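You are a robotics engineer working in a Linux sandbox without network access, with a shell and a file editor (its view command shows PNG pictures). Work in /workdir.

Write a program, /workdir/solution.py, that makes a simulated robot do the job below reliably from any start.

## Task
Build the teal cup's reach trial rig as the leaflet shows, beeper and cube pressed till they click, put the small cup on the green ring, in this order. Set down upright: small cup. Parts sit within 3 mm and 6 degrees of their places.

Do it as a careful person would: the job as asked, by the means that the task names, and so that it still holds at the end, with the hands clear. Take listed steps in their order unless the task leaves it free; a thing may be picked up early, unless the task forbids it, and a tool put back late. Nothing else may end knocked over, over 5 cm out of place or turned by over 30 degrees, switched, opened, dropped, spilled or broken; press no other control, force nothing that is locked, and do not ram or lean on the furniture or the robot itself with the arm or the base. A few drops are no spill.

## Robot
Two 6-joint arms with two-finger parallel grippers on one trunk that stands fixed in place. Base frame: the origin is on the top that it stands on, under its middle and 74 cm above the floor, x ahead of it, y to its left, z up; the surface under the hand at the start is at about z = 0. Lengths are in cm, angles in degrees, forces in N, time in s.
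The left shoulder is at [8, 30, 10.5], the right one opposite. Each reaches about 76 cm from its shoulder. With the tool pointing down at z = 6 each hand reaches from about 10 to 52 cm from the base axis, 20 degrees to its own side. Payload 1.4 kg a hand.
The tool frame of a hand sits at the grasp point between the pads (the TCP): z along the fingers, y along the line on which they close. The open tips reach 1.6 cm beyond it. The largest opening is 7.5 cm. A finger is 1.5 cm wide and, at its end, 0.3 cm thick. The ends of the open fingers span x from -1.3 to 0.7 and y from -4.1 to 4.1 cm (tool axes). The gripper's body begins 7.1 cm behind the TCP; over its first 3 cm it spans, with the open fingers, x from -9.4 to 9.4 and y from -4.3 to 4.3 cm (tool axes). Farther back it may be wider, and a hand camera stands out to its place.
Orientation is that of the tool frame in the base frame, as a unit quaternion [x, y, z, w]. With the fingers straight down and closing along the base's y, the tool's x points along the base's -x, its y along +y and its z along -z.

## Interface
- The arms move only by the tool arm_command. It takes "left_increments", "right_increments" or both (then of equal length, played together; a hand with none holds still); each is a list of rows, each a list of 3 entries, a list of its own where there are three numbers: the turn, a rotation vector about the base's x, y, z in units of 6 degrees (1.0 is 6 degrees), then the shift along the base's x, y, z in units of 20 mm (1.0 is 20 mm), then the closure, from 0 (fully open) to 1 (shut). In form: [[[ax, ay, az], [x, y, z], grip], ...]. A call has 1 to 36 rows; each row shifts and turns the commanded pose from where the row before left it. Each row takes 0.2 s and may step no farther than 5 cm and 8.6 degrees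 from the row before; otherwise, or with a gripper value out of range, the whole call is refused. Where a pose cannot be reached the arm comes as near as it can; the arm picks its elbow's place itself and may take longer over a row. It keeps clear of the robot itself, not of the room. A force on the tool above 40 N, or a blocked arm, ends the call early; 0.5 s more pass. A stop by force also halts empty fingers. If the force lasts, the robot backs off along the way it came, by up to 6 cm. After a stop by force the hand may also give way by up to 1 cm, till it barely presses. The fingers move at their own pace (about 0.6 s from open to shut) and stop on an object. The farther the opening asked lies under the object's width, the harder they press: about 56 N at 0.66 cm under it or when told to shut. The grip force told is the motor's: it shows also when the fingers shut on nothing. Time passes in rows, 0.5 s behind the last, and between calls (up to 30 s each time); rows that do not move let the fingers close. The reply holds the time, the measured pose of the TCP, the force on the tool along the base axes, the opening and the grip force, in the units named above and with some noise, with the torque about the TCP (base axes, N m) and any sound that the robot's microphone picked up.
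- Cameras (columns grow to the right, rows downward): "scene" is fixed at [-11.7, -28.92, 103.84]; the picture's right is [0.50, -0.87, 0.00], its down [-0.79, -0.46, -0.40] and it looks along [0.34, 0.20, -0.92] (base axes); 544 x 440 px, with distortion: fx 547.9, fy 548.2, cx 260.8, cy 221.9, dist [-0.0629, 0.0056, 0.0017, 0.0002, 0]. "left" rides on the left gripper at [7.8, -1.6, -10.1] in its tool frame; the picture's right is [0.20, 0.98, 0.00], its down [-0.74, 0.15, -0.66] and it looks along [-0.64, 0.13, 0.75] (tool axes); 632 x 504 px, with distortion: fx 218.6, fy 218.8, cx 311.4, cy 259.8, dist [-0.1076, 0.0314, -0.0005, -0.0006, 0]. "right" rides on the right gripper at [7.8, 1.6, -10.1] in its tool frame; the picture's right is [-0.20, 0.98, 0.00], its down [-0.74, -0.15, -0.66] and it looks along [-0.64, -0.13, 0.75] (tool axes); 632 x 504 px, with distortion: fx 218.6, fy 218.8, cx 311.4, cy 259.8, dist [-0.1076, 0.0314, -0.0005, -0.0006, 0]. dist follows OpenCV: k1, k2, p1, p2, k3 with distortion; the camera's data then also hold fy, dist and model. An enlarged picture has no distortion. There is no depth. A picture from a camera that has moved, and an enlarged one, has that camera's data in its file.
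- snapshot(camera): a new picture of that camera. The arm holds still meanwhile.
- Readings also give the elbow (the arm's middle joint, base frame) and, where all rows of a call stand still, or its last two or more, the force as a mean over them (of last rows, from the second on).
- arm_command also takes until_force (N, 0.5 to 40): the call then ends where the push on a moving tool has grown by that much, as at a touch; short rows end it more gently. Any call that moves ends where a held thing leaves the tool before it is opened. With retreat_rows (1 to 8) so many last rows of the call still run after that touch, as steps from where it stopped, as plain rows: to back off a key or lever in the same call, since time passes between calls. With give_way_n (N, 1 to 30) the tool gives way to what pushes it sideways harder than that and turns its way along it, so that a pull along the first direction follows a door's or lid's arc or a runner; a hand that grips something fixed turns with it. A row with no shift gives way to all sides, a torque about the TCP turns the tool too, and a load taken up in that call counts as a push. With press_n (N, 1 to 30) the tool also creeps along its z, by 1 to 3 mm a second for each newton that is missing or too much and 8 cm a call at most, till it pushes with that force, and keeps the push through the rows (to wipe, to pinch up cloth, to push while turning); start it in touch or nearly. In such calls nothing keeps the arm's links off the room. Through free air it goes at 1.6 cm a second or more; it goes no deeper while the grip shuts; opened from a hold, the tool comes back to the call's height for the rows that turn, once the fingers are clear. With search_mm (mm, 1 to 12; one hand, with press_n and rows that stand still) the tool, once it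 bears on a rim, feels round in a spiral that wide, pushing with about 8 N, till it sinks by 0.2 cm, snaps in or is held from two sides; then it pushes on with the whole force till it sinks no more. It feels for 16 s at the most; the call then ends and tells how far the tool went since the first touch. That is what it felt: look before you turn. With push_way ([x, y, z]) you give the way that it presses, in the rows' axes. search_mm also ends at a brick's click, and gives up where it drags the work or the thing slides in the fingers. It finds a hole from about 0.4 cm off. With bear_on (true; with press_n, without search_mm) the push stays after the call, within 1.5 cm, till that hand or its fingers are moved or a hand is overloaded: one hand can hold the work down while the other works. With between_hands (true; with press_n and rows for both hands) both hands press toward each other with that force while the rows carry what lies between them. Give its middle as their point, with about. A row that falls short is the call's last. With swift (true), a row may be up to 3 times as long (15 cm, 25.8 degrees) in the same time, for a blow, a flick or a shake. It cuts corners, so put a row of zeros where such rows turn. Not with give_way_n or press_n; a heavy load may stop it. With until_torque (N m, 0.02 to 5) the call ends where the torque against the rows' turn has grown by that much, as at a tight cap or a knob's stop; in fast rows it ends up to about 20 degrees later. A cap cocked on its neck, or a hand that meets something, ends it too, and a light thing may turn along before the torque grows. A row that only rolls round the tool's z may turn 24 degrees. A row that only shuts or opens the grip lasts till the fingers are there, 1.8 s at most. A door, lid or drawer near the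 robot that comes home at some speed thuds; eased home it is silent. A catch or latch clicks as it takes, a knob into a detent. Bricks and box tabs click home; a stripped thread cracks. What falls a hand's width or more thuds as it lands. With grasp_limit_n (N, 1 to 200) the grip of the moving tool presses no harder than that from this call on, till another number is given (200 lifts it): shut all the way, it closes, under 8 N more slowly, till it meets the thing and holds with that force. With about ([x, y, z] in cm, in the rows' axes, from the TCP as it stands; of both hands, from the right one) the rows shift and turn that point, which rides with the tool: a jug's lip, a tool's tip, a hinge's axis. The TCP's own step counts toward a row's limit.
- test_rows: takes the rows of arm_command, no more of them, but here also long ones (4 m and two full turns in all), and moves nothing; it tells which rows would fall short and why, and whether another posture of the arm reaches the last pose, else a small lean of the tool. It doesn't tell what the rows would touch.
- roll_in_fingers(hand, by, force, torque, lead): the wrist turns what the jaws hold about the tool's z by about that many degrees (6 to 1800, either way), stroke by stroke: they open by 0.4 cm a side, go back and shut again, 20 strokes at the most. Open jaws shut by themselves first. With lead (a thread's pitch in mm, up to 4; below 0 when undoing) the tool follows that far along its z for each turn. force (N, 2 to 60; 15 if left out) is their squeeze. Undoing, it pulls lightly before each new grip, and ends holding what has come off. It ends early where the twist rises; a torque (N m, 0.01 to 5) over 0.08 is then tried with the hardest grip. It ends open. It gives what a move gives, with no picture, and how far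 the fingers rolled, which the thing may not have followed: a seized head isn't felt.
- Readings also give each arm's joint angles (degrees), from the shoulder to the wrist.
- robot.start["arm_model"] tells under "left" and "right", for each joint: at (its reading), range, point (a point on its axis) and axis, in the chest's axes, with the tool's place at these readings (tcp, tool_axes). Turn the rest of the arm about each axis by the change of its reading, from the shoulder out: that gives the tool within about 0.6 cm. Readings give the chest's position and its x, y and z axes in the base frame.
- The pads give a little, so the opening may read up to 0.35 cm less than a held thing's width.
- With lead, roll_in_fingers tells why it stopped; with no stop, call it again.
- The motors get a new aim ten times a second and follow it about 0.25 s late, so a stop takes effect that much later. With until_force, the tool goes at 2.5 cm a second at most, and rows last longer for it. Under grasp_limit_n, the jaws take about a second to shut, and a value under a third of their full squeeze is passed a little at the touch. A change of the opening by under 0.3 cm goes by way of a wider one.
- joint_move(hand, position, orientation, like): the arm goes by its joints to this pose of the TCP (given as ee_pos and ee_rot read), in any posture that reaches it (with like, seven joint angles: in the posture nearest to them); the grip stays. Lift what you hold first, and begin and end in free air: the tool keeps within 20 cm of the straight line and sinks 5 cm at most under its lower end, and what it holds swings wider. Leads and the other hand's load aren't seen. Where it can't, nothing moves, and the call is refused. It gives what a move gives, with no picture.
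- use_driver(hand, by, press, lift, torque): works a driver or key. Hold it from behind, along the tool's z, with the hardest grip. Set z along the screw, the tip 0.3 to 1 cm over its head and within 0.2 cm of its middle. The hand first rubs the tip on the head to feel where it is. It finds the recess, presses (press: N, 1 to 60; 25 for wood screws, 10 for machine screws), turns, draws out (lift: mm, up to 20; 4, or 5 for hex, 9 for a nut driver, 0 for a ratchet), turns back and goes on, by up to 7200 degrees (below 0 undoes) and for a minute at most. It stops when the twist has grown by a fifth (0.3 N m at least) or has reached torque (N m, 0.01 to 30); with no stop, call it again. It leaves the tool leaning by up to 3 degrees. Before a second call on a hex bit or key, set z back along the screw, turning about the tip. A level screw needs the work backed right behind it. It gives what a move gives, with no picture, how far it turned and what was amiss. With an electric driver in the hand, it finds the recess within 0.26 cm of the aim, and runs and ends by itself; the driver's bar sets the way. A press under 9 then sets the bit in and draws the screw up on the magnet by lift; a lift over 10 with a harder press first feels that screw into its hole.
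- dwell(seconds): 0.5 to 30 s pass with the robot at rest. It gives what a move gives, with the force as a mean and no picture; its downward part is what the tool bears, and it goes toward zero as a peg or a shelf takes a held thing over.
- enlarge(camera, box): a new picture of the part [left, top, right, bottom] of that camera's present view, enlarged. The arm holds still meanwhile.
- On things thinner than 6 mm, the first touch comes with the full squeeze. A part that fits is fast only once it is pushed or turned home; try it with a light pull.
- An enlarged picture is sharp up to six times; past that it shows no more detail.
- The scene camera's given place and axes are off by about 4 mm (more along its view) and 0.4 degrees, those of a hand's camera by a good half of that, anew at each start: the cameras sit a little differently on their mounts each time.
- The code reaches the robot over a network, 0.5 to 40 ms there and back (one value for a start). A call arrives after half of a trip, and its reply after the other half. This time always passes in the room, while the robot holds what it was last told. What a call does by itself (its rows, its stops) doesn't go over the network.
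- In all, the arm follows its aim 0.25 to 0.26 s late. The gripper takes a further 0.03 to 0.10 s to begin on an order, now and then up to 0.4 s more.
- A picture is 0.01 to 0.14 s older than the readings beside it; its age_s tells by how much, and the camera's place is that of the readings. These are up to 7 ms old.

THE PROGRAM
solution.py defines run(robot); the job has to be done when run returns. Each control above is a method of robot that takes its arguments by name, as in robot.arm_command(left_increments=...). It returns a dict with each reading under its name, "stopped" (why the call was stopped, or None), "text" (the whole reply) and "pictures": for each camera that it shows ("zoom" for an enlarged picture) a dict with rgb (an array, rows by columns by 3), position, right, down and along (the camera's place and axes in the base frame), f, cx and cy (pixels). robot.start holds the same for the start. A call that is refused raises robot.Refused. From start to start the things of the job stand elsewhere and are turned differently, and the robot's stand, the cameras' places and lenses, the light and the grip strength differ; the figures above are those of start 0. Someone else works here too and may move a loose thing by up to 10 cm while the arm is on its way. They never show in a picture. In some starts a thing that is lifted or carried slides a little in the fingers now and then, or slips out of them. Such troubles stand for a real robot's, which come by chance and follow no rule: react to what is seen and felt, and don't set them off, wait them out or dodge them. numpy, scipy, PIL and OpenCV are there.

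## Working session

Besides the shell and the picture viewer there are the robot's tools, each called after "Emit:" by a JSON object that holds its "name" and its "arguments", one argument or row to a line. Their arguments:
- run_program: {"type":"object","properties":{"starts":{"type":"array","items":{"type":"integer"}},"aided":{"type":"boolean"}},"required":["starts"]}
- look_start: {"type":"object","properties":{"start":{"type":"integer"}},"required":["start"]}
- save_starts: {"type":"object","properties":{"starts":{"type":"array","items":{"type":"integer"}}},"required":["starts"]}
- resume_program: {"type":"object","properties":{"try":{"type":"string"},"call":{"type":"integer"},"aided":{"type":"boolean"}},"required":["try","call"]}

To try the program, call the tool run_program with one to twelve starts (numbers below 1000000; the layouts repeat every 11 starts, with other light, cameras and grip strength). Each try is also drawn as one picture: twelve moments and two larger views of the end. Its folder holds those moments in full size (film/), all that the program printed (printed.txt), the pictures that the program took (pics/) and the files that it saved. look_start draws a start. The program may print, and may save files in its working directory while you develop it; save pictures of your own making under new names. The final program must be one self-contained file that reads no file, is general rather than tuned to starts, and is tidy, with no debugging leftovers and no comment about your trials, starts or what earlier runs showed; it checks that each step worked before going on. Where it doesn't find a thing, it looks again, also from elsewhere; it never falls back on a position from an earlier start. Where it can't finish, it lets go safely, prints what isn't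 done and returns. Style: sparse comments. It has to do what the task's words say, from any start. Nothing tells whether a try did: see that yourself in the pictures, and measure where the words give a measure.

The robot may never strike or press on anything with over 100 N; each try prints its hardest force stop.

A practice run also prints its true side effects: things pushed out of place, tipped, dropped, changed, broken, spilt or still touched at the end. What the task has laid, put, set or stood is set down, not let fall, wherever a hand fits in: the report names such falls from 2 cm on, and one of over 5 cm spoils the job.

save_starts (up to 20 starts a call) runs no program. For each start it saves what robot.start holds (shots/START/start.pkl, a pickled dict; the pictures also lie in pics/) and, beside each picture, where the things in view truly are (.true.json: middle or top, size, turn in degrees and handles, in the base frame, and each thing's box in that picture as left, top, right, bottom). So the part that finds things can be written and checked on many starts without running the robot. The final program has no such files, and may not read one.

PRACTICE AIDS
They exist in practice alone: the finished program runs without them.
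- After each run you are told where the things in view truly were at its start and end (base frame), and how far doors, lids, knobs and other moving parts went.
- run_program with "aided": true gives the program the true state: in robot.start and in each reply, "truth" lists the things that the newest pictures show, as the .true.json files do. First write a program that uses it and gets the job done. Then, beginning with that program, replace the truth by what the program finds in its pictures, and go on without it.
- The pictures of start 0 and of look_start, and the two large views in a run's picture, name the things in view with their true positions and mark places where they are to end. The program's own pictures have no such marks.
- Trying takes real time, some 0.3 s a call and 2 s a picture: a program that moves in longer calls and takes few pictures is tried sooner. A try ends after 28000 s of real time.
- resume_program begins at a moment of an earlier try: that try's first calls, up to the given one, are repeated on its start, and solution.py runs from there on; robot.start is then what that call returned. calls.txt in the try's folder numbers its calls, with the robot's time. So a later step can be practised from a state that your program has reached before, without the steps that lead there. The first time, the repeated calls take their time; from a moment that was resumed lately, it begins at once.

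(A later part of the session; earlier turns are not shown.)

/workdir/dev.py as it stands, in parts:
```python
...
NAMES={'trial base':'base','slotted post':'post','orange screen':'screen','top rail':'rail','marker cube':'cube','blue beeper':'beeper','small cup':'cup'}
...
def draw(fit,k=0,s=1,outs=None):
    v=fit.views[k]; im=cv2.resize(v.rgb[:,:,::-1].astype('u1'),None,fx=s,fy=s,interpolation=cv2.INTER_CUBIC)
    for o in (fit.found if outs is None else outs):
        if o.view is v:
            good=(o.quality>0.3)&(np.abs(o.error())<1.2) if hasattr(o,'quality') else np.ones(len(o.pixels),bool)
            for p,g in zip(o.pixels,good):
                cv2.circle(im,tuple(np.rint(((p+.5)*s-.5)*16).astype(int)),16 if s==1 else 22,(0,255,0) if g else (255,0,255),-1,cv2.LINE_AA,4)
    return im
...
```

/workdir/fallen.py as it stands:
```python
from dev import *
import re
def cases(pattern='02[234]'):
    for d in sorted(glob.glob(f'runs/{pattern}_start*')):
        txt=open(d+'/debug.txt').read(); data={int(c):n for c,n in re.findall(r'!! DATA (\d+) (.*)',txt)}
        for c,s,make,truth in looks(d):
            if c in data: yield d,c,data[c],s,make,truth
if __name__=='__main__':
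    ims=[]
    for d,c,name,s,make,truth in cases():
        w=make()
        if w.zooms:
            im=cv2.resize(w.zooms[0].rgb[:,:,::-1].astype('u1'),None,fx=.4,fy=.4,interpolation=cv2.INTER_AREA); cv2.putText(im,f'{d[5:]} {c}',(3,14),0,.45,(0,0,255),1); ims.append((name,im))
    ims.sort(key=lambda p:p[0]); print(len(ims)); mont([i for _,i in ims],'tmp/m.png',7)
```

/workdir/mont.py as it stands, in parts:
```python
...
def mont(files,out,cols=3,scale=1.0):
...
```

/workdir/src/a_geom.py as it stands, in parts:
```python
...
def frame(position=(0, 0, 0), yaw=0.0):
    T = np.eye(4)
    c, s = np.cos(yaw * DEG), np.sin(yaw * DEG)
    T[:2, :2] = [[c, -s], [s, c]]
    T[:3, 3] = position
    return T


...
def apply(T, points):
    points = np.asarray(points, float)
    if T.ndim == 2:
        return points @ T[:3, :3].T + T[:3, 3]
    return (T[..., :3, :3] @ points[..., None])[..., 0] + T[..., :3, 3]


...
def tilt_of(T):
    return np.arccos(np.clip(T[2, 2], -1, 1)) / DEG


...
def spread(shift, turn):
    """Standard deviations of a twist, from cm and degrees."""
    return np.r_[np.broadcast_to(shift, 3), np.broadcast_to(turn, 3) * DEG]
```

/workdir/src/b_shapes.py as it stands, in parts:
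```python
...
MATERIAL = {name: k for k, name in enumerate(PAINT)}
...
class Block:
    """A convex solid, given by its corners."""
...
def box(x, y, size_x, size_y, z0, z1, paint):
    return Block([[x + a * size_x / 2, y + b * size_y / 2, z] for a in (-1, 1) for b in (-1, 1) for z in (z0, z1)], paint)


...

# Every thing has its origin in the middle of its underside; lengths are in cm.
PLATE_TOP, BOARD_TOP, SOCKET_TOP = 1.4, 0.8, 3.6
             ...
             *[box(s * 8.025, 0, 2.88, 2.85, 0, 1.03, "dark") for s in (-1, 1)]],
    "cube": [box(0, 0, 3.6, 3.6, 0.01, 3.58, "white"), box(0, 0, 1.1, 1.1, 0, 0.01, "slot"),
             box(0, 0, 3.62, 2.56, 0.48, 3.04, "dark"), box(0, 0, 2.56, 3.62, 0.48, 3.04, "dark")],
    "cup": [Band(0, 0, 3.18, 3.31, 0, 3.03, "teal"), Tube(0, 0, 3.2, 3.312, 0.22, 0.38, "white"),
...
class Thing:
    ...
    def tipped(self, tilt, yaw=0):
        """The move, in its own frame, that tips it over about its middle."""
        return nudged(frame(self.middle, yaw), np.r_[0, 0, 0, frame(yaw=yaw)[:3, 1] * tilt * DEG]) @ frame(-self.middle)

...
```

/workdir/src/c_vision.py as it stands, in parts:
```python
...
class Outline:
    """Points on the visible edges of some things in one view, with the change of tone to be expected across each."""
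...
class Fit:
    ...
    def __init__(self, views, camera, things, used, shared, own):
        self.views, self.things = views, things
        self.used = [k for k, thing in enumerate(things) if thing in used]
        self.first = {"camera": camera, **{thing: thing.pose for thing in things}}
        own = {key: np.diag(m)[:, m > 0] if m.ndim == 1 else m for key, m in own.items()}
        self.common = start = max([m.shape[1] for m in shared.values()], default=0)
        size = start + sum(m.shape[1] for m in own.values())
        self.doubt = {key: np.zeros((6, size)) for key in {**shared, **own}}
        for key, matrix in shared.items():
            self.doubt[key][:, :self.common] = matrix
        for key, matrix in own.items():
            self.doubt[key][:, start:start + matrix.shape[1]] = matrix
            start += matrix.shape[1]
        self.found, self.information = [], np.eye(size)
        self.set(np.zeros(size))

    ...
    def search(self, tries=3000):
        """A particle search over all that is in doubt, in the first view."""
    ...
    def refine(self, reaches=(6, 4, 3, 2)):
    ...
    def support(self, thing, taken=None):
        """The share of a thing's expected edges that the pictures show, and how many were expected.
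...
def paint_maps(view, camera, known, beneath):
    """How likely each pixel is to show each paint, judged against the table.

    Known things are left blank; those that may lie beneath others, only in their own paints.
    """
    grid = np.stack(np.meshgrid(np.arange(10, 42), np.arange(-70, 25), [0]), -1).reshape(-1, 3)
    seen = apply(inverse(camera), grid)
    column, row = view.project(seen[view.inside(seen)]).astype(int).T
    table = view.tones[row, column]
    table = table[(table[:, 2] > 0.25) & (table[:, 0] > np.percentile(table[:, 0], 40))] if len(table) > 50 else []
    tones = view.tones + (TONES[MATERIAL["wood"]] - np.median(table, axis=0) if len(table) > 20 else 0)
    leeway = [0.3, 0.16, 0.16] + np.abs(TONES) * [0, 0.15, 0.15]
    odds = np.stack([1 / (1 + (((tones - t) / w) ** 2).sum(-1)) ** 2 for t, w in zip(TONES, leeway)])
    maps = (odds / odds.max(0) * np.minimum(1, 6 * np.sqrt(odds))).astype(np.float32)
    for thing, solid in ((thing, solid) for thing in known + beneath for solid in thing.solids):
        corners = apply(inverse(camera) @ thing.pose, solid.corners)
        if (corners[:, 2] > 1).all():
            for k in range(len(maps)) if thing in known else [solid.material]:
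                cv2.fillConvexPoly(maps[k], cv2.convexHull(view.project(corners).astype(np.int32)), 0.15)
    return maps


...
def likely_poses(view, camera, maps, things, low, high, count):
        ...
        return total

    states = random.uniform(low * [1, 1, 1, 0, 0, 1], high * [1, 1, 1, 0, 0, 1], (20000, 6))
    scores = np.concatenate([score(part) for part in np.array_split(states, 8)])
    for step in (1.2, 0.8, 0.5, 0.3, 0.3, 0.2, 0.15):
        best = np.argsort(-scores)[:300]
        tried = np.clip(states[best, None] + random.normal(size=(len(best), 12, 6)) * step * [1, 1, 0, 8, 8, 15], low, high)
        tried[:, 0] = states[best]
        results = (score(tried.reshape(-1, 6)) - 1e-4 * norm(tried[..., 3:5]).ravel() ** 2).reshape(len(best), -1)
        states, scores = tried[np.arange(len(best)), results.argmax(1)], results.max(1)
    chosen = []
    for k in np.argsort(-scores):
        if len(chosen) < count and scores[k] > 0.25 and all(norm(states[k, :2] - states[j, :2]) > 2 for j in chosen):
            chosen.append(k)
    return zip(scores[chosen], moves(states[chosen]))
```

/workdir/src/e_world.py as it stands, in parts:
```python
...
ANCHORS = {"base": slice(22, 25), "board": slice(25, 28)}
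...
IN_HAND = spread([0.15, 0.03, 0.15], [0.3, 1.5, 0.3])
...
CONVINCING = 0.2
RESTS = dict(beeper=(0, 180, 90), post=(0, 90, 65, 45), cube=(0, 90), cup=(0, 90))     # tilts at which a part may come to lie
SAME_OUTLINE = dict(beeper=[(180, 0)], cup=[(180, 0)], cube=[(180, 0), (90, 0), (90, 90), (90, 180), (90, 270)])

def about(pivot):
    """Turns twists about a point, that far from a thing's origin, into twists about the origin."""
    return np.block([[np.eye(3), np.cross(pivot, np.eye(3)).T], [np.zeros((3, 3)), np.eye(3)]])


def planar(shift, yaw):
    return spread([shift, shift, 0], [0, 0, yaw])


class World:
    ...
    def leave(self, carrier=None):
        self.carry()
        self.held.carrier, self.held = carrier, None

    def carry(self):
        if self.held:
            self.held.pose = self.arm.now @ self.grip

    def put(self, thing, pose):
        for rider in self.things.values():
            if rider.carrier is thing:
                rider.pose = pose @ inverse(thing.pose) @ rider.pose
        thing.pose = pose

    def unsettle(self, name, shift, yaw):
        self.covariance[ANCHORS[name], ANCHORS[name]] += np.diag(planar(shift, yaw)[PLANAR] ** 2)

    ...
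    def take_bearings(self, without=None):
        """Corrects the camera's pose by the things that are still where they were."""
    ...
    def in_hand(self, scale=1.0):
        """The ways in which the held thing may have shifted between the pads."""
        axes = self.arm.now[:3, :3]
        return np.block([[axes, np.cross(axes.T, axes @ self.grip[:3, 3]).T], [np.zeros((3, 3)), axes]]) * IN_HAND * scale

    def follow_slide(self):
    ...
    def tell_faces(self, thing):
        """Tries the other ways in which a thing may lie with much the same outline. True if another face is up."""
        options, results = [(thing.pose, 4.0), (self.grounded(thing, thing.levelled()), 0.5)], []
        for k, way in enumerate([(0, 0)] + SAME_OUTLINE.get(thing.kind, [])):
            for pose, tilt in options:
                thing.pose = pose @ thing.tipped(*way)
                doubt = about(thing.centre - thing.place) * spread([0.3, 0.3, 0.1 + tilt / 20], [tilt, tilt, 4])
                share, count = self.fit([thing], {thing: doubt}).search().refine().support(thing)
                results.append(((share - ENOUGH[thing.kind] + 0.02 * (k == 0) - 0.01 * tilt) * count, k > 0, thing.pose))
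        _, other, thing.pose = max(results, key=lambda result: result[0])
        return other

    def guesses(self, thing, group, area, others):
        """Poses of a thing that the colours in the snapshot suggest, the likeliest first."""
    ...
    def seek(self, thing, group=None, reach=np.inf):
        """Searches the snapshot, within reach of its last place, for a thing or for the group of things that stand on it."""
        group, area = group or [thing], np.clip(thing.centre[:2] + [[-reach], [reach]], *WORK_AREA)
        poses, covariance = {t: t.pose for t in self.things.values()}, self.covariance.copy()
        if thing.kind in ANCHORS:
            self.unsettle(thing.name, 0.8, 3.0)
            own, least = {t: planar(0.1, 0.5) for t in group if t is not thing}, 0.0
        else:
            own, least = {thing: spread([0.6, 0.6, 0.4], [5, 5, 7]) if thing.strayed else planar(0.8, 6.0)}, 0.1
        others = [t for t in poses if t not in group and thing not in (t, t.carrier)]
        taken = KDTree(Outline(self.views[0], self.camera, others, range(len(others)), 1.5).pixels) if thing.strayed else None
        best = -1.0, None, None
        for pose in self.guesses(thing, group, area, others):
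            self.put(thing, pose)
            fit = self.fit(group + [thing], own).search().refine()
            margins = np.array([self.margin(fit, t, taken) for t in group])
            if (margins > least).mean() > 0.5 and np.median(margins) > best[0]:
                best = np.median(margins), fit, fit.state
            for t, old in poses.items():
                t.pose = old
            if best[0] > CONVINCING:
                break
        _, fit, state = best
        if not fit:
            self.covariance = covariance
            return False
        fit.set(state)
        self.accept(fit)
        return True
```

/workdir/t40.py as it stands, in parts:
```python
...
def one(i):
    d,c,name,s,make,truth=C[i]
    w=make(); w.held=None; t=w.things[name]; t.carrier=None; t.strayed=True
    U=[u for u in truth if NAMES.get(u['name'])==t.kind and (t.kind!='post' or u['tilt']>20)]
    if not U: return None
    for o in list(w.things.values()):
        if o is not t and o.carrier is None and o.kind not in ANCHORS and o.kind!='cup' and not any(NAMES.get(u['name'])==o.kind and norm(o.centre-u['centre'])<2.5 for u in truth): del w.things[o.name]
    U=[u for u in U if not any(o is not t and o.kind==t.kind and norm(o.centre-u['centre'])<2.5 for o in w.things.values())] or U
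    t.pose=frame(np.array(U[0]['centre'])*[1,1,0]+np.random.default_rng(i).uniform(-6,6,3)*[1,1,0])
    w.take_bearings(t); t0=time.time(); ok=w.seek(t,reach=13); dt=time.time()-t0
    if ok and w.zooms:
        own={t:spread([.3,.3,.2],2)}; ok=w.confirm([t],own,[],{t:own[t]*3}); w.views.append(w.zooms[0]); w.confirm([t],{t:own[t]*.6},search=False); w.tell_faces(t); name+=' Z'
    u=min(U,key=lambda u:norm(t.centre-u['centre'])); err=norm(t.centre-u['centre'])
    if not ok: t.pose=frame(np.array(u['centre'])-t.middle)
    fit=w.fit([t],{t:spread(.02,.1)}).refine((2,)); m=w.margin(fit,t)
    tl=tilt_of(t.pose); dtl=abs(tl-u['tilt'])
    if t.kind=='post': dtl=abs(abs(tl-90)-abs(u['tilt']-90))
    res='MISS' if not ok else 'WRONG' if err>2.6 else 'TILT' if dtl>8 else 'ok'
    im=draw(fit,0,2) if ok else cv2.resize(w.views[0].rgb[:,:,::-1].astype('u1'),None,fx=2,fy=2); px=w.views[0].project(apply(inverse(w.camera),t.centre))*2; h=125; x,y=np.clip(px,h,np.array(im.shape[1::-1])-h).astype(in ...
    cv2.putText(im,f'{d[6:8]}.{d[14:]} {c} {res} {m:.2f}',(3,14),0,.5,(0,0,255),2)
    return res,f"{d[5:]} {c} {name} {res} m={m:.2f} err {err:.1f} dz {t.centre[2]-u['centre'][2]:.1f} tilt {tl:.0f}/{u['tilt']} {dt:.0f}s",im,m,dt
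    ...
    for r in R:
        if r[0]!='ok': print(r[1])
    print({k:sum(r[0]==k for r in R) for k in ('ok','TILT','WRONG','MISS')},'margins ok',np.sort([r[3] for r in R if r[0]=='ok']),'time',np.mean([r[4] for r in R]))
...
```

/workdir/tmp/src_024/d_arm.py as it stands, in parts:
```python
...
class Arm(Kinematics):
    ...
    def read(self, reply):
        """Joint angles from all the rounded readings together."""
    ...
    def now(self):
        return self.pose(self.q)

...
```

```bash
cd /workdir && python3 - <<'E'
p='src/e_world.py'; s=open(p).read()
s=s.replace('''def about(pivot):
    """Turns twists about a point, that far from a thing's origin, into twists about the origin."""
    return np.block([[np.eye(3), np.cross(pivot, np.eye(3)).T], [np.zeros((3, 3)), np.eye(3)]])


''','''def about(thing, pivot):
    """The matrix that turns twists about a pivot into twists about a thing's origin."""
    return np.block([[np.eye(3), np.cross(pivot - thing.place, np.eye(3)).T], [np.zeros((3, 3)), np.eye(3)]])


''')
s=s.replace('''        axes = self.arm.now[:3, :3]
        return np.block([[axes, np.cross(axes.T, axes @ self.grip[:3, 3]).T], [np.zeros((3, 3)), axes]]) * IN_HAND * scale
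''','''        self.carry()
        return about(self.held, self.arm.now[:3, 3]) @ np.kron(np.eye(2), self.arm.now[:3, :3]) * IN_HAND * scale
''')
s=s.replace("about(thing.centre - thing.place)","about(thing, thing.centre)")
a=s.index("        if thing.kind in ANCHORS:\n            self.unsettle"); b=s.index("            margins = ")
s=s[:a]+'''        others = [t for t in poses if t not in group and thing not in (t, t.carrier)]
        own, least, taken = {t: planar(0.1, 0.5) for t in group if t is not thing}, 0.1, None
        if thing.kind in ANCHORS:
            self.unsettle(thing.name, 0.8, 3.0)
            least = 0.0
        elif thing.strayed:
            taken = KDTree(Outline(self.views[0], self.camera, others, range(len(others)), 1.5).pixels)
        best = -1.0, None, None
        for pose in self.guesses(thing, group, area, others):
            self.put(thing, pose)
            if thing.kind not in ANCHORS:
                own[thing] = about(thing, thing.centre) * (spread([0.6, 0.6, 0.4], [5, 5, 7]) if thing.strayed else planar(0.8, 6))
            fit = self.fit(group + [thing], own).search().refine()
'''+s[b:]
open(p,'w').write(s)
p='src/c_vision.py'; s=open(p).read()
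s=s.replace("        own = {key: np.diag(m)[:, m > 0] if m.ndim == 1 else m for key, m in own.items()}\n","        own = {key: np.diag(m) if m.ndim == 1 else m for key, m in own.items()}\n        own = {key: m[:, m.any(0)] for key, m in own.items()}\n")
open(p,'w').write(s)
s=open('t40.py').read()
s=s.replace("own={t:spread([.3,.3,.2],2)}","own={t:about(t,t.centre)*spread([.3,.3,.2],2)}").replace("if r[0]!='ok'","if r[0]!='ok' or ' Z ' in r[1]")
open('t40.py','w').write(s)
E
sed -n '/def seek/,$p' src/e_world.py; for k in beeper cube post cup; do OMP_NUM_THREADS=1 python3 t40.py $k; cp tmp/m.png tmp/m_$k.png; done
```

```text
    def seek(self, thing, group=None, reach=np.inf):
        """Searches the snapshot, within reach of its last place, for a thing or for the group of things that stand on it."""
        group, area = group or [thing], np.clip(thing.centre[:2] + [[-reach], [reach]], *WORK_AREA)
        poses, covariance = {t: t.pose for t in self.things.values()}, self.covariance.copy()
        others = [t for t in poses if t not in group and thing not in (t, t.carrier)]
        own, least, taken = {t: planar(0.1, 0.5) for t in group if t is not thing}, 0.1, None
        if thing.kind in ANCHORS:
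            self.unsettle(thing.name, 0.8, 3.0)
            least = 0.0
        elif thing.strayed:
            taken = KDTree(Outline(self.views[0], self.camera, others, range(len(others)), 1.5).pixels)
        best = -1.0, None, None
        for pose in self.guesses(thing, group, area, others):
            self.put(thing, pose)
            if thing.kind not in ANCHORS:
                own[thing] = about(thing, thing.centre) * (spread([0.6, 0.6, 0.4], [5, 5, 7]) if thing.strayed else planar(0.8, 6))
            fit = self.fit(group + [thing], own).search().refine()
            margins = np.array([self.margin(fit, t, taken) for t in group])
            if (margins > least).mean() > 0.5 and np.median(margins) > best[0]:
                best = np.median(margins), fit, fit.state
            for t, old in poses.items():
                t.pose = old
            if best[0] > CONVINCING:
                break
        _, fit, state = best
        if not fit:
            self.covariance = covariance
            return False
        fit.set(state)
        self.accept(fit)
        return True
022_start1 27 beeper Z ok m=0.33 err 0.8 dz 0.0 tilt 0/0 8s
022_start2 28 beeper Z ok m=0.33 err 1.1 dz 0.1 tilt 0/0 9s
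022_start5 27 beeper Z ok m=0.30 err 1.5 dz 0.2 tilt 0/0 8s
022_start6 24 beeper TILT m=0.39 err 0.5 dz 0.1 tilt 179/161 8s
022_start6 26 beeper TILT m=0.35 err 0.4 dz 0.1 tilt 178/161 8s
022_start6 28 beeper Z TILT m=0.13 err 0.5 dz 0.2 tilt 171/161 8s
022_start7 27 beeper Z ok m=0.35 err 0.5 dz 0.0 tilt 13/13 8s
023_start2 26 beeper TILT m=0.44 err 0.7 dz 0.4 tilt 166/0 8s
023_start2 28 beeper Z ok m=0.34 err 0.7 dz 0.0 tilt 0/0 8s
023_start5 26 beeper Z ok m=0.18 err 1.1 dz 0.1 tilt 0/0 8s
024_start1 28 beeper Z ok m=0.18 err 0.3 dz -0.2 tilt 90/90 9s
024_start2 30 beeper Z ok m=0.34 err 1.5 dz 0.1 tilt 0/0 9s
024_start7 28 beeper Z ok m=0.32 err 0.5 dz 0.1 tilt 13/13 9s
024_start9 26 beeper TILT m=0.26 err 0.7 dz -0.2 tilt 4/14 8s
024_start9 28 beeper Z ok m=0.31 err 0.5 dz 0.2 tilt 14/14 8s
{'ok': 28, 'TILT': 5, 'WRONG': 0, 'MISS': 0} margins ok [0.18 0.18 0.29 0.3  0.31 0.32 0.33 0.33 0.34 0.34 0.35 0.41 0.45 0.46 0.48 0.49 0.5  0.5  0.51 0.52 0.53 0.56 0.56 0.56 0.56 0.56 0.56 0.57] time 8.352195811994148
023_start1 38 cube TILT m=0.63 err 0.2 dz -0.1 tilt 9/96 7s
023_start1 40 cube MISS m=-1.00 err 5.7 dz 0.0 tilt 0/96 7s
023_start1 42 cube Z ok m=-0.02 err 0.6 dz -0.1 tilt 98/96 9s
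023_start2 46 cube TILT m=0.42 err 0.4 dz 0.2 tilt 17/85 8s
023_start2 48 cube MISS m=-1.00 err 5.6 dz 0.0 tilt 0/85 6s
023_start2 50 cube Z TILT m=0.36 err 0.4 dz 0.1 tilt 96/85 7s
023_start5 45 cube TILT m=0.49 err 1.0 dz -0.3 tilt 4/95 6s
023_start5 47 cube MISS m=-1.00 err 5.3 dz 0.0 tilt 0/95 6s
023_start5 49 cube Z TILT m=0.48 err 0.9 dz 0.0 tilt 85/95 7s
024_start1 54 cube Z ok m=0.24 err 0.2 dz 0.1 tilt 0/0 7s
024_start2 51 cube TILT m=0.49 err 0.3 dz 0.0 tilt 98/81 8s
024_start2 55 cube Z TILT m=0.45 err 0.6 dz 0.0 tilt 100/81 7s
024_start5 43 cube MISS m=-0.22 err 1.8 dz 0.0 tilt 0/0 8s
024_start5 45 cube Z ok m=0.39 err 0.8 dz 0.1 tilt 0/0 7s
024_start7 52 cube Z ok m=0.54 err 0.6 dz 0.1 tilt 90/90 7s
024_start9 48 cube TILT m=0.33 err 1.3 dz -0.0 tilt 68/105 7s
024_start9 50 cube TILT m=0.28 err 1.2 dz -0.5 tilt 85/105 7s
024_start9 52 cube Z TILT m=0.48 err 0.6 dz 0.1 tilt 75/105 9s
{'ok': 10, 'TILT': 10, 'WRONG': 0, 'MISS': 4} margins ok [-0.02  0.19  0.22  0.24  0.31  0.39  0.4   0.47  0.53  0.54] time 7.039568324883779
023_start7 106 post 1 Z ok m=0.23 err 0.2 dz -0.0 tilt 92/85 6s
024_start1 80 post 2 Z ok m=0.33 err 0.4 dz -0.1 tilt 90/90 10s
024_start1 104 post 1 MISS m=-0.23 err 3.4 dz -0.0 tilt 0/90 10s
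024_start1 106 post 1 TILT m=0.13 err 2.2 dz 0.8 tilt 60/90 10s
024_start1 108 post 1 Z WRONG m=-0.03 err 4.4 dz 3.8 tilt 31/90 10s
024_start2 77 post 2 WRONG m=-0.01 err 3.5 dz 3.1 tilt 54/90 10s
024_start2 79 post 2 Z ok m=0.19 err 1.1 dz 0.0 tilt 90/90 6s
024_start2 103 post 1 Z ok m=0.18 err 1.4 dz -0.1 tilt 90/90 10s
024_start5 66 post 2 MISS m=-0.28 err 5.1 dz 0.0 tilt 0/92 10s
024_start5 68 post 2 MISS m=-0.25 err 2.8 dz -0.0 tilt 0/92 10s
024_start5 70 post 2 MISS m=-0.29 err 6.3 dz -0.0 tilt 0/92 9s
024_start5 90 post 1 WRONG m=0.13 err 3.4 dz 1.2 tilt 69/82 9s
024_start5 94 post 1 Z ok m=0.20 err 2.5 dz -0.2 tilt 83/82 5s
024_start7 78 post 2 Z ok m=0.10 err 0.2 dz -0.1 tilt 86/85 9s
024_start7 102 post 1 Z ok m=0.36 err 0.6 dz -0.1 tilt 90/90 5s
024_start9 75 post 2 Z ok m=0.08 err 0.9 dz -0.0 tilt 90/90 5s
024_start9 99 post 1 Z ok m=0.17 err 0.3 dz 0.0 tilt 82/98 5s
{'ok': 25, 'TILT': 1, 'WRONG': 3, 'MISS': 4} margins ok [0.08 0.1  0.11 0.13 0.17 0.17 0.18 0.18 0.19 0.2  0.2  0.21 0.23 0.28 0.28 0.29 0.31 0.33 0.36 0.39 0.41 0.42 0.46 0.47 0.53] time 7.207894592574148
024_start1 132 cup Z ok m=0.50 err 0.2 dz 0.1 tilt 90/90 7s
024_start2 125 cup MISS m=-0.23 err 5.9 dz 0.0 tilt 0/15 8s
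024_start2 127 cup MISS m=-0.18 err 5.4 dz 0.0 tilt 0/15 9s
024_start2 129 cup MISS m=-0.23 err 5.3 dz -0.0 tilt 0/15 10s
024_start7 128 cup Z ok m=0.52 err 0.5 dz 0.0 tilt 90/90 9s
024_start9 124 cup Z ok m=0.24 err 0.4 dz 0.0 tilt 0/0 9s
{'ok': 9, 'TILT': 0, 'WRONG': 0, 'MISS': 3} margins ok [0.24 0.34 0.4  0.4  0.43 0.48 0.5  0.52 0.52] time 8.0876514116923
```

```bash
cd /workdir && cat > t41.py <<'E'
from fallen import *
ims=[]
for d,c,name,s,make,truth in cases():
    if name!='cube': continue
    w=make()
    if not w.zooms or (d[5:],c) not in (('023_start2',50),('024_start2',55),('024_start9',52),('023_start1',42)): continue
    w.held=None; t=w.things[name]; t.carrier=None; t.strayed=True
    u=[u for u in truth if NAMES.get(u['name'])==t.kind][0]
    t.pose=frame(np.array(u['centre'])*[1,1,0]); w.take_bearings(t); w.seek(t,reach=13); w.views.append(w.zooms[0]); w.tell_faces(t); w.tell_faces(t)
    if abs(tilt_of(t.pose)-u['tilt'])>abs(180-tilt_of(t.pose)-u['tilt']): t.pose=t.pose@t.tipped(180)
    fit=w.fit([t],{t:spread(.05,.5)}).refine((3,2)); print(d,c,tilt_of(t.pose),u['tilt'],fit.support(t))
    ims+=[w.zooms[0].rgb[100:400,160:480,::-1].astype('u1'),draw(fit,1)[100:400,160:480]]
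mont(ims,'tmp/m.png',4,1.4)
E
OMP_NUM_THREADS=1 python3 t41.py
```

```text
runs/023_start1 42 96.32428263253105 96 (np.float64(0.753256899319072), np.float64(190.8046455000167))
runs/023_start2 50 84.60268374707184 85 (np.float64(0.6567498761132657), np.float64(243.19866079699122))
runs/024_start2 55 80.6531197579334 81 (np.float64(0.7089648277688856), np.float64(233.20746374967266))
runs/024_start9 52 104.98954816997585 105 (np.float64(0.6451347295216749), np.float64(264.0939625496584))
```

View /workdir/tmp/m.png

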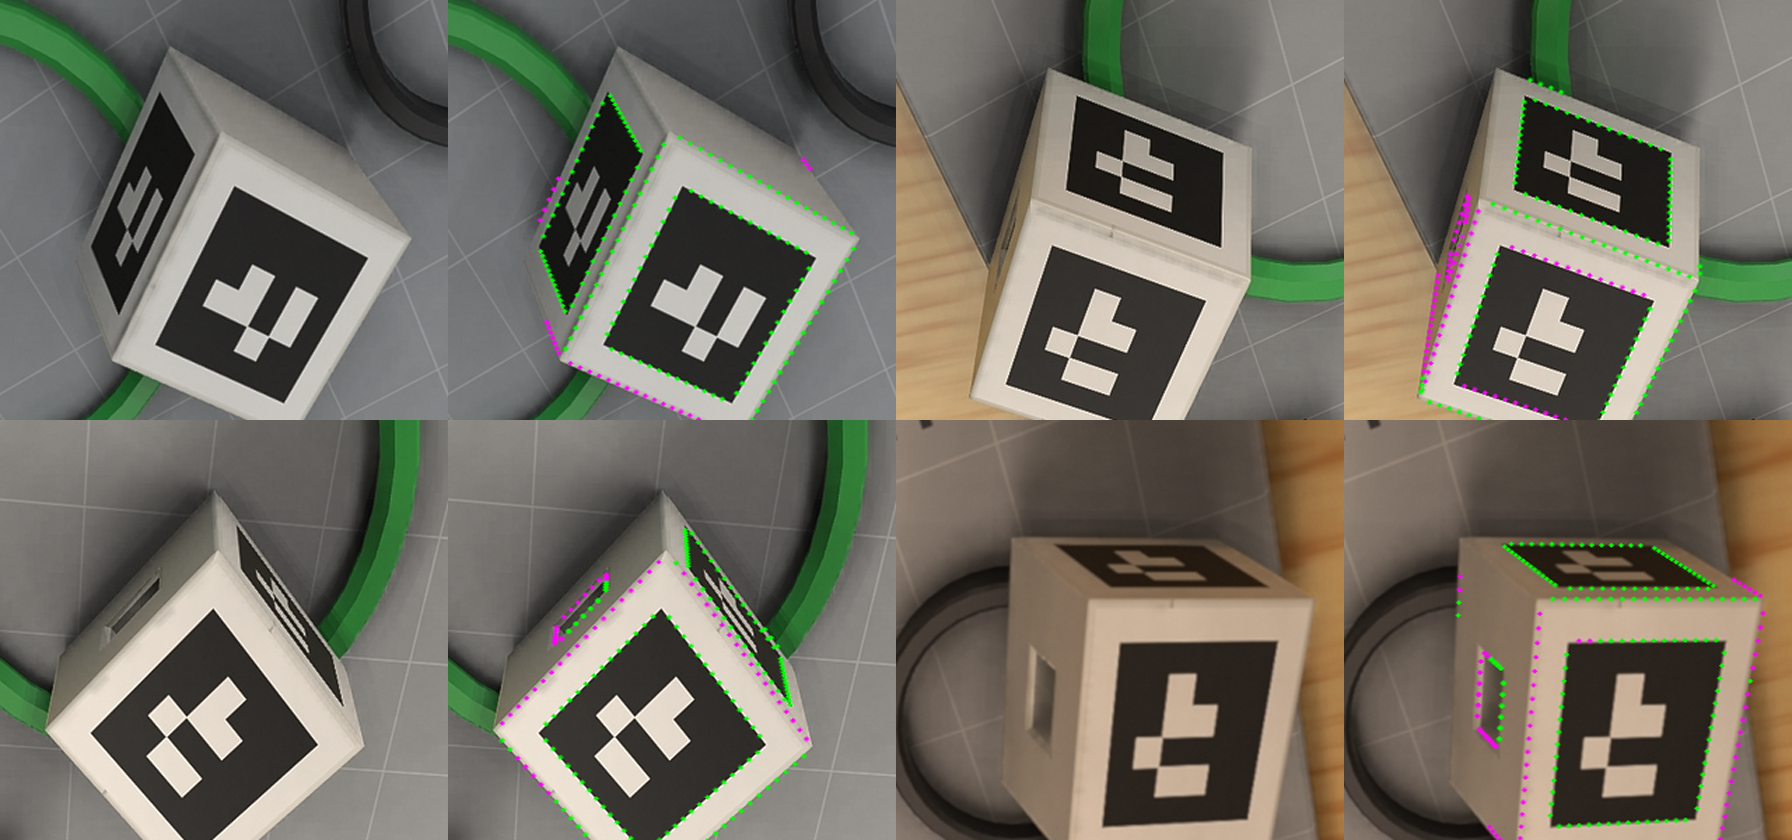

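```bash
cd /workdir && python3 - <<'E'
p='src/b_shapes.py'; s=open(p).read()
s=s.replace('''# Every thing has its origin''','''def marker(yaw):
    """The white patches of the pattern on one side of the cube."""
    patches = np.array([(-2, 0, -1, 0), (-1, 0, 0, 1), (0, 1, -2, -1), (1, 2, -1, 1)]) * 0.427
    return [Block(apply(frame((0, 0, 1.76), yaw), [(x, y, z) for x in (1.8, 1.815) for y in p[:2] for z in p[2:]]), "white")
            for p in patches]


# Every thing has its origin''')
s=s.replace('''    "cube": [box(0, 0, 3.6, 3.6, 0.01, 3.58, "white"), box(0, 0, 1.1, 1.1, 0, 0.01, "slot"),
''','''    "cube": [box(0, 0, 3.6, 3.6, 0, 3.58, "white"), *[b for yaw in range(0, 360, 90) for b in marker(yaw)],
''')
open(p,'w').write(s)
E
OMP_NUM_THREADS=1 python3 t41.py; cp tmp/m.png tmp/m2.png; OMP_NUM_THREADS=1 python3 t40.py cube
```

```text
runs/023_start1 42 95.61860927065074 96 (np.float64(0.43546576770061457), np.float64(394.79675100509127))
runs/023_start2 50 84.76656192884693 85 (np.float64(0.8034117417550191), np.float64(417.02279998406016))
runs/024_start2 55 80.708517994408 81 (np.float64(0.8427668076823995), np.float64(338.70558175717997))
runs/024_start9 52 105.50621359491431 105 (np.float64(0.7707485110170792), np.float64(386.6993628203812))
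023_start1 40 cube MISS m=-1.00 err 5.7 dz 0.0 tilt 0/96 7s
023_start1 42 cube Z ok m=0.45 err 0.4 dz 0.2 tilt 96/96 8s
023_start2 48 cube MISS m=-1.00 err 5.6 dz 0.0 tilt 0/85 6s
023_start2 50 cube Z ok m=0.46 err 0.4 dz 0.2 tilt 85/85 7s
023_start5 45 cube TILT m=0.25 err 0.8 dz 0.2 tilt 4/95 7s
023_start5 47 cube MISS m=-1.00 err 5.3 dz 0.0 tilt 0/95 6s
023_start5 49 cube Z ok m=0.39 err 0.9 dz 0.2 tilt 96/95 8s
024_start1 50 cube TILT m=0.47 err 0.6 dz 0.6 tilt 18/0 7s
024_start1 54 cube Z ok m=0.52 err 0.2 dz 0.2 tilt 0/0 7s
024_start2 51 cube TILT m=0.36 err 0.6 dz 0.0 tilt 92/81 8s
024_start2 53 cube TILT m=0.45 err 0.7 dz -0.1 tilt 92/81 8s
024_start2 55 cube Z ok m=0.51 err 0.5 dz 0.1 tilt 81/81 8s
024_start5 43 cube MISS m=-0.18 err 1.8 dz 0.0 tilt 0/0 10s
024_start5 45 cube Z ok m=0.38 err 0.2 dz 0.1 tilt 0/0 10s
024_start7 50 cube TILT m=0.42 err 0.8 dz 0.3 tilt 99/90 7s
024_start7 52 cube Z ok m=0.54 err 0.6 dz 0.2 tilt 90/90 8s
024_start9 50 cube TILT m=0.23 err 1.2 dz -0.7 tilt 88/105 7s
024_start9 52 cube MISS m=-0.28 err 3.6 dz 0.0 tilt 0/105 11s
{'ok': 13, 'TILT': 6, 'WRONG': 0, 'MISS': 5} margins ok [0.22 0.38 0.39 0.45 0.46 0.48 0.48 0.49 0.51 0.52 0.54 0.55 0.62] time 7.6811163028081255
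```

View /workdir/tmp/m2.png

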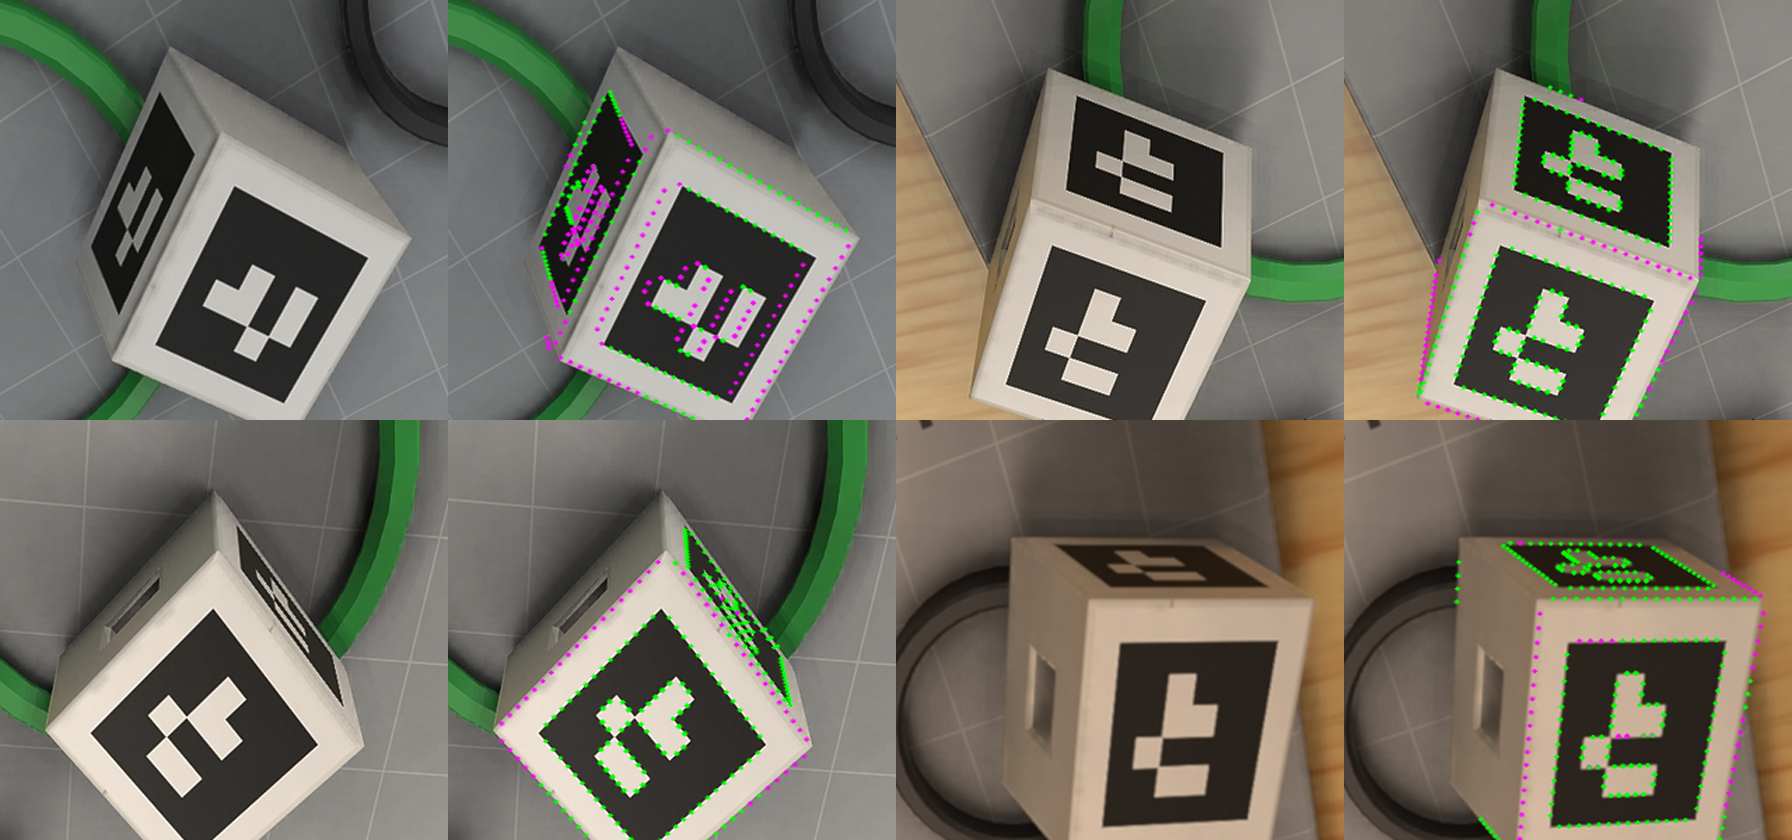

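```bash
cd /workdir && python3 - <<'E'
p='src/c_vision.py'; s=open(p).read()
s=s.replace('''    for thing, solid in ((thing, solid) for thing in known + beneath''','''    streaks = cv2.morphologyEx(tones[..., 0].astype(np.float32), cv2.MORPH_GRADIENT, np.ones((7, 7)))
    grey = maps[[MATERIAL[name] for name in ("white", "metal", "plate", "slot")]].max(0)
    maps[MATERIAL["metal"]] = grey * np.clip(streaks / 0.2, 0.15, 1)
    for thing, solid in ((thing, solid) for thing in known + beneath''')
open(p,'w').write(s)
p='src/e_world.py'; s=open(p).read()
s=s.replace("share, count = self.fit([thing], {thing: doubt}).search().refine().support(thing)","share, count = self.fit([thing], {thing: doubt}).search().refine((9, 5, 3, 2)).support(thing)")
open(p,'w').write(s)
E
OMP_NUM_THREADS=1 python3 t40.py post
```

```text
023_start7 102 post 1 WRONG m=0.21 err 3.4 dz 2.4 tilt 73/85 6s
023_start7 106 post 1 Z ok m=0.20 err 1.7 dz 1.3 tilt 94/85 6s
024_start1 80 post 2 Z ok m=0.33 err 0.3 dz -0.1 tilt 90/90 6s
024_start1 104 post 1 WRONG m=0.06 err 3.6 dz 2.1 tilt 63/90 10s
024_start1 108 post 1 MISS m=-0.15 err 6.8 dz -0.0 tilt 0/90 10s
024_start2 79 post 2 Z ok m=0.19 err 1.1 dz -0.0 tilt 90/90 5s
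024_start2 103 post 1 Z ok m=0.17 err 1.4 dz -0.1 tilt 90/90 9s
024_start5 66 post 2 MISS m=-0.28 err 5.1 dz 0.0 tilt 0/92 9s
024_start5 68 post 2 WRONG m=0.26 err 3.7 dz 3.1 tilt 44/92 6s
024_start5 70 post 2 Z ok m=0.32 err 0.3 dz 0.1 tilt 90/92 6s
024_start5 90 post 1 WRONG m=0.18 err 3.1 dz 1.9 tilt 59/82 10s
024_start5 94 post 1 Z TILT m=0.09 err 2.1 dz 0.5 tilt 71/82 6s
024_start7 78 post 2 Z ok m=0.11 err 0.5 dz -0.3 tilt 95/85 6s
024_start7 102 post 1 Z ok m=0.35 err 0.6 dz -0.1 tilt 90/90 10s
024_start9 75 post 2 Z ok m=0.08 err 0.9 dz -0.0 tilt 90/90 5s
024_start9 99 post 1 Z ok m=0.07 err 0.3 dz 0.2 tilt 80/98 5s
{'ok': 26, 'TILT': 1, 'WRONG': 4, 'MISS': 2} margins ok [0.07 0.07 0.08 0.1  0.11 0.15 0.17 0.19 0.19 0.2  0.2  0.23 0.23 0.25 0.28 0.3  0.32 0.33 0.33 0.35 0.4  0.41 0.42 0.42 0.47 0.47] time 6.836157524224483
```

```bash
cd /workdir && sed -i 's/post=(0, 90, 65, 45)/post=(0, 90)/' src/e_world.py && sed -i 's/- 1e-4 \* norm(tried/- 3e-4 * norm(tried/' src/c_vision.py && OMP_NUM_THREADS=1 python3 t40.py post
```

```text
023_start7 106 post 1 Z ok m=0.19 err 0.4 dz 0.2 tilt 90/85 4s
024_start1 80 post 2 Z ok m=0.33 err 0.3 dz -0.1 tilt 90/90 4s
024_start1 108 post 1 Z ok m=0.03 err 0.6 dz 0.1 tilt 88/90 6s
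024_start2 79 post 2 Z ok m=0.19 err 1.1 dz -0.0 tilt 90/90 4s
024_start2 103 post 1 Z ok m=0.19 err 1.4 dz -0.1 tilt 90/90 4s
024_start5 66 post 2 MISS m=-0.28 err 5.1 dz 0.0 tilt 0/92 6s
024_start5 70 post 2 Z ok m=0.31 err 0.4 dz 0.0 tilt 88/92 5s
024_start5 94 post 1 Z ok m=0.19 err 2.4 dz -0.2 tilt 97/82 4s
024_start7 78 post 2 Z ok m=0.12 err 0.5 dz -0.4 tilt 95/85 4s
024_start7 102 post 1 Z ok m=0.36 err 0.6 dz -0.1 tilt 90/90 4s
024_start9 75 post 2 Z ok m=0.17 err 1.0 dz -0.2 tilt 90/90 4s
024_start9 99 post 1 Z ok m=0.09 err 0.5 dz 0.2 tilt 104/98 4s
{'ok': 32, 'TILT': 0, 'WRONG': 0, 'MISS': 1} margins ok [0.03 0.09 0.09 0.11 0.12 0.12 0.15 0.16 0.17 0.18 0.19 0.19 0.19 0.19 0.19 0.19 0.19 0.2  0.22 0.25 0.28 0.3  0.31 0.31 0.31 0.33 0.36 0.38 0.39 0.41 0.43 0.43] time 4.544883135593299
```

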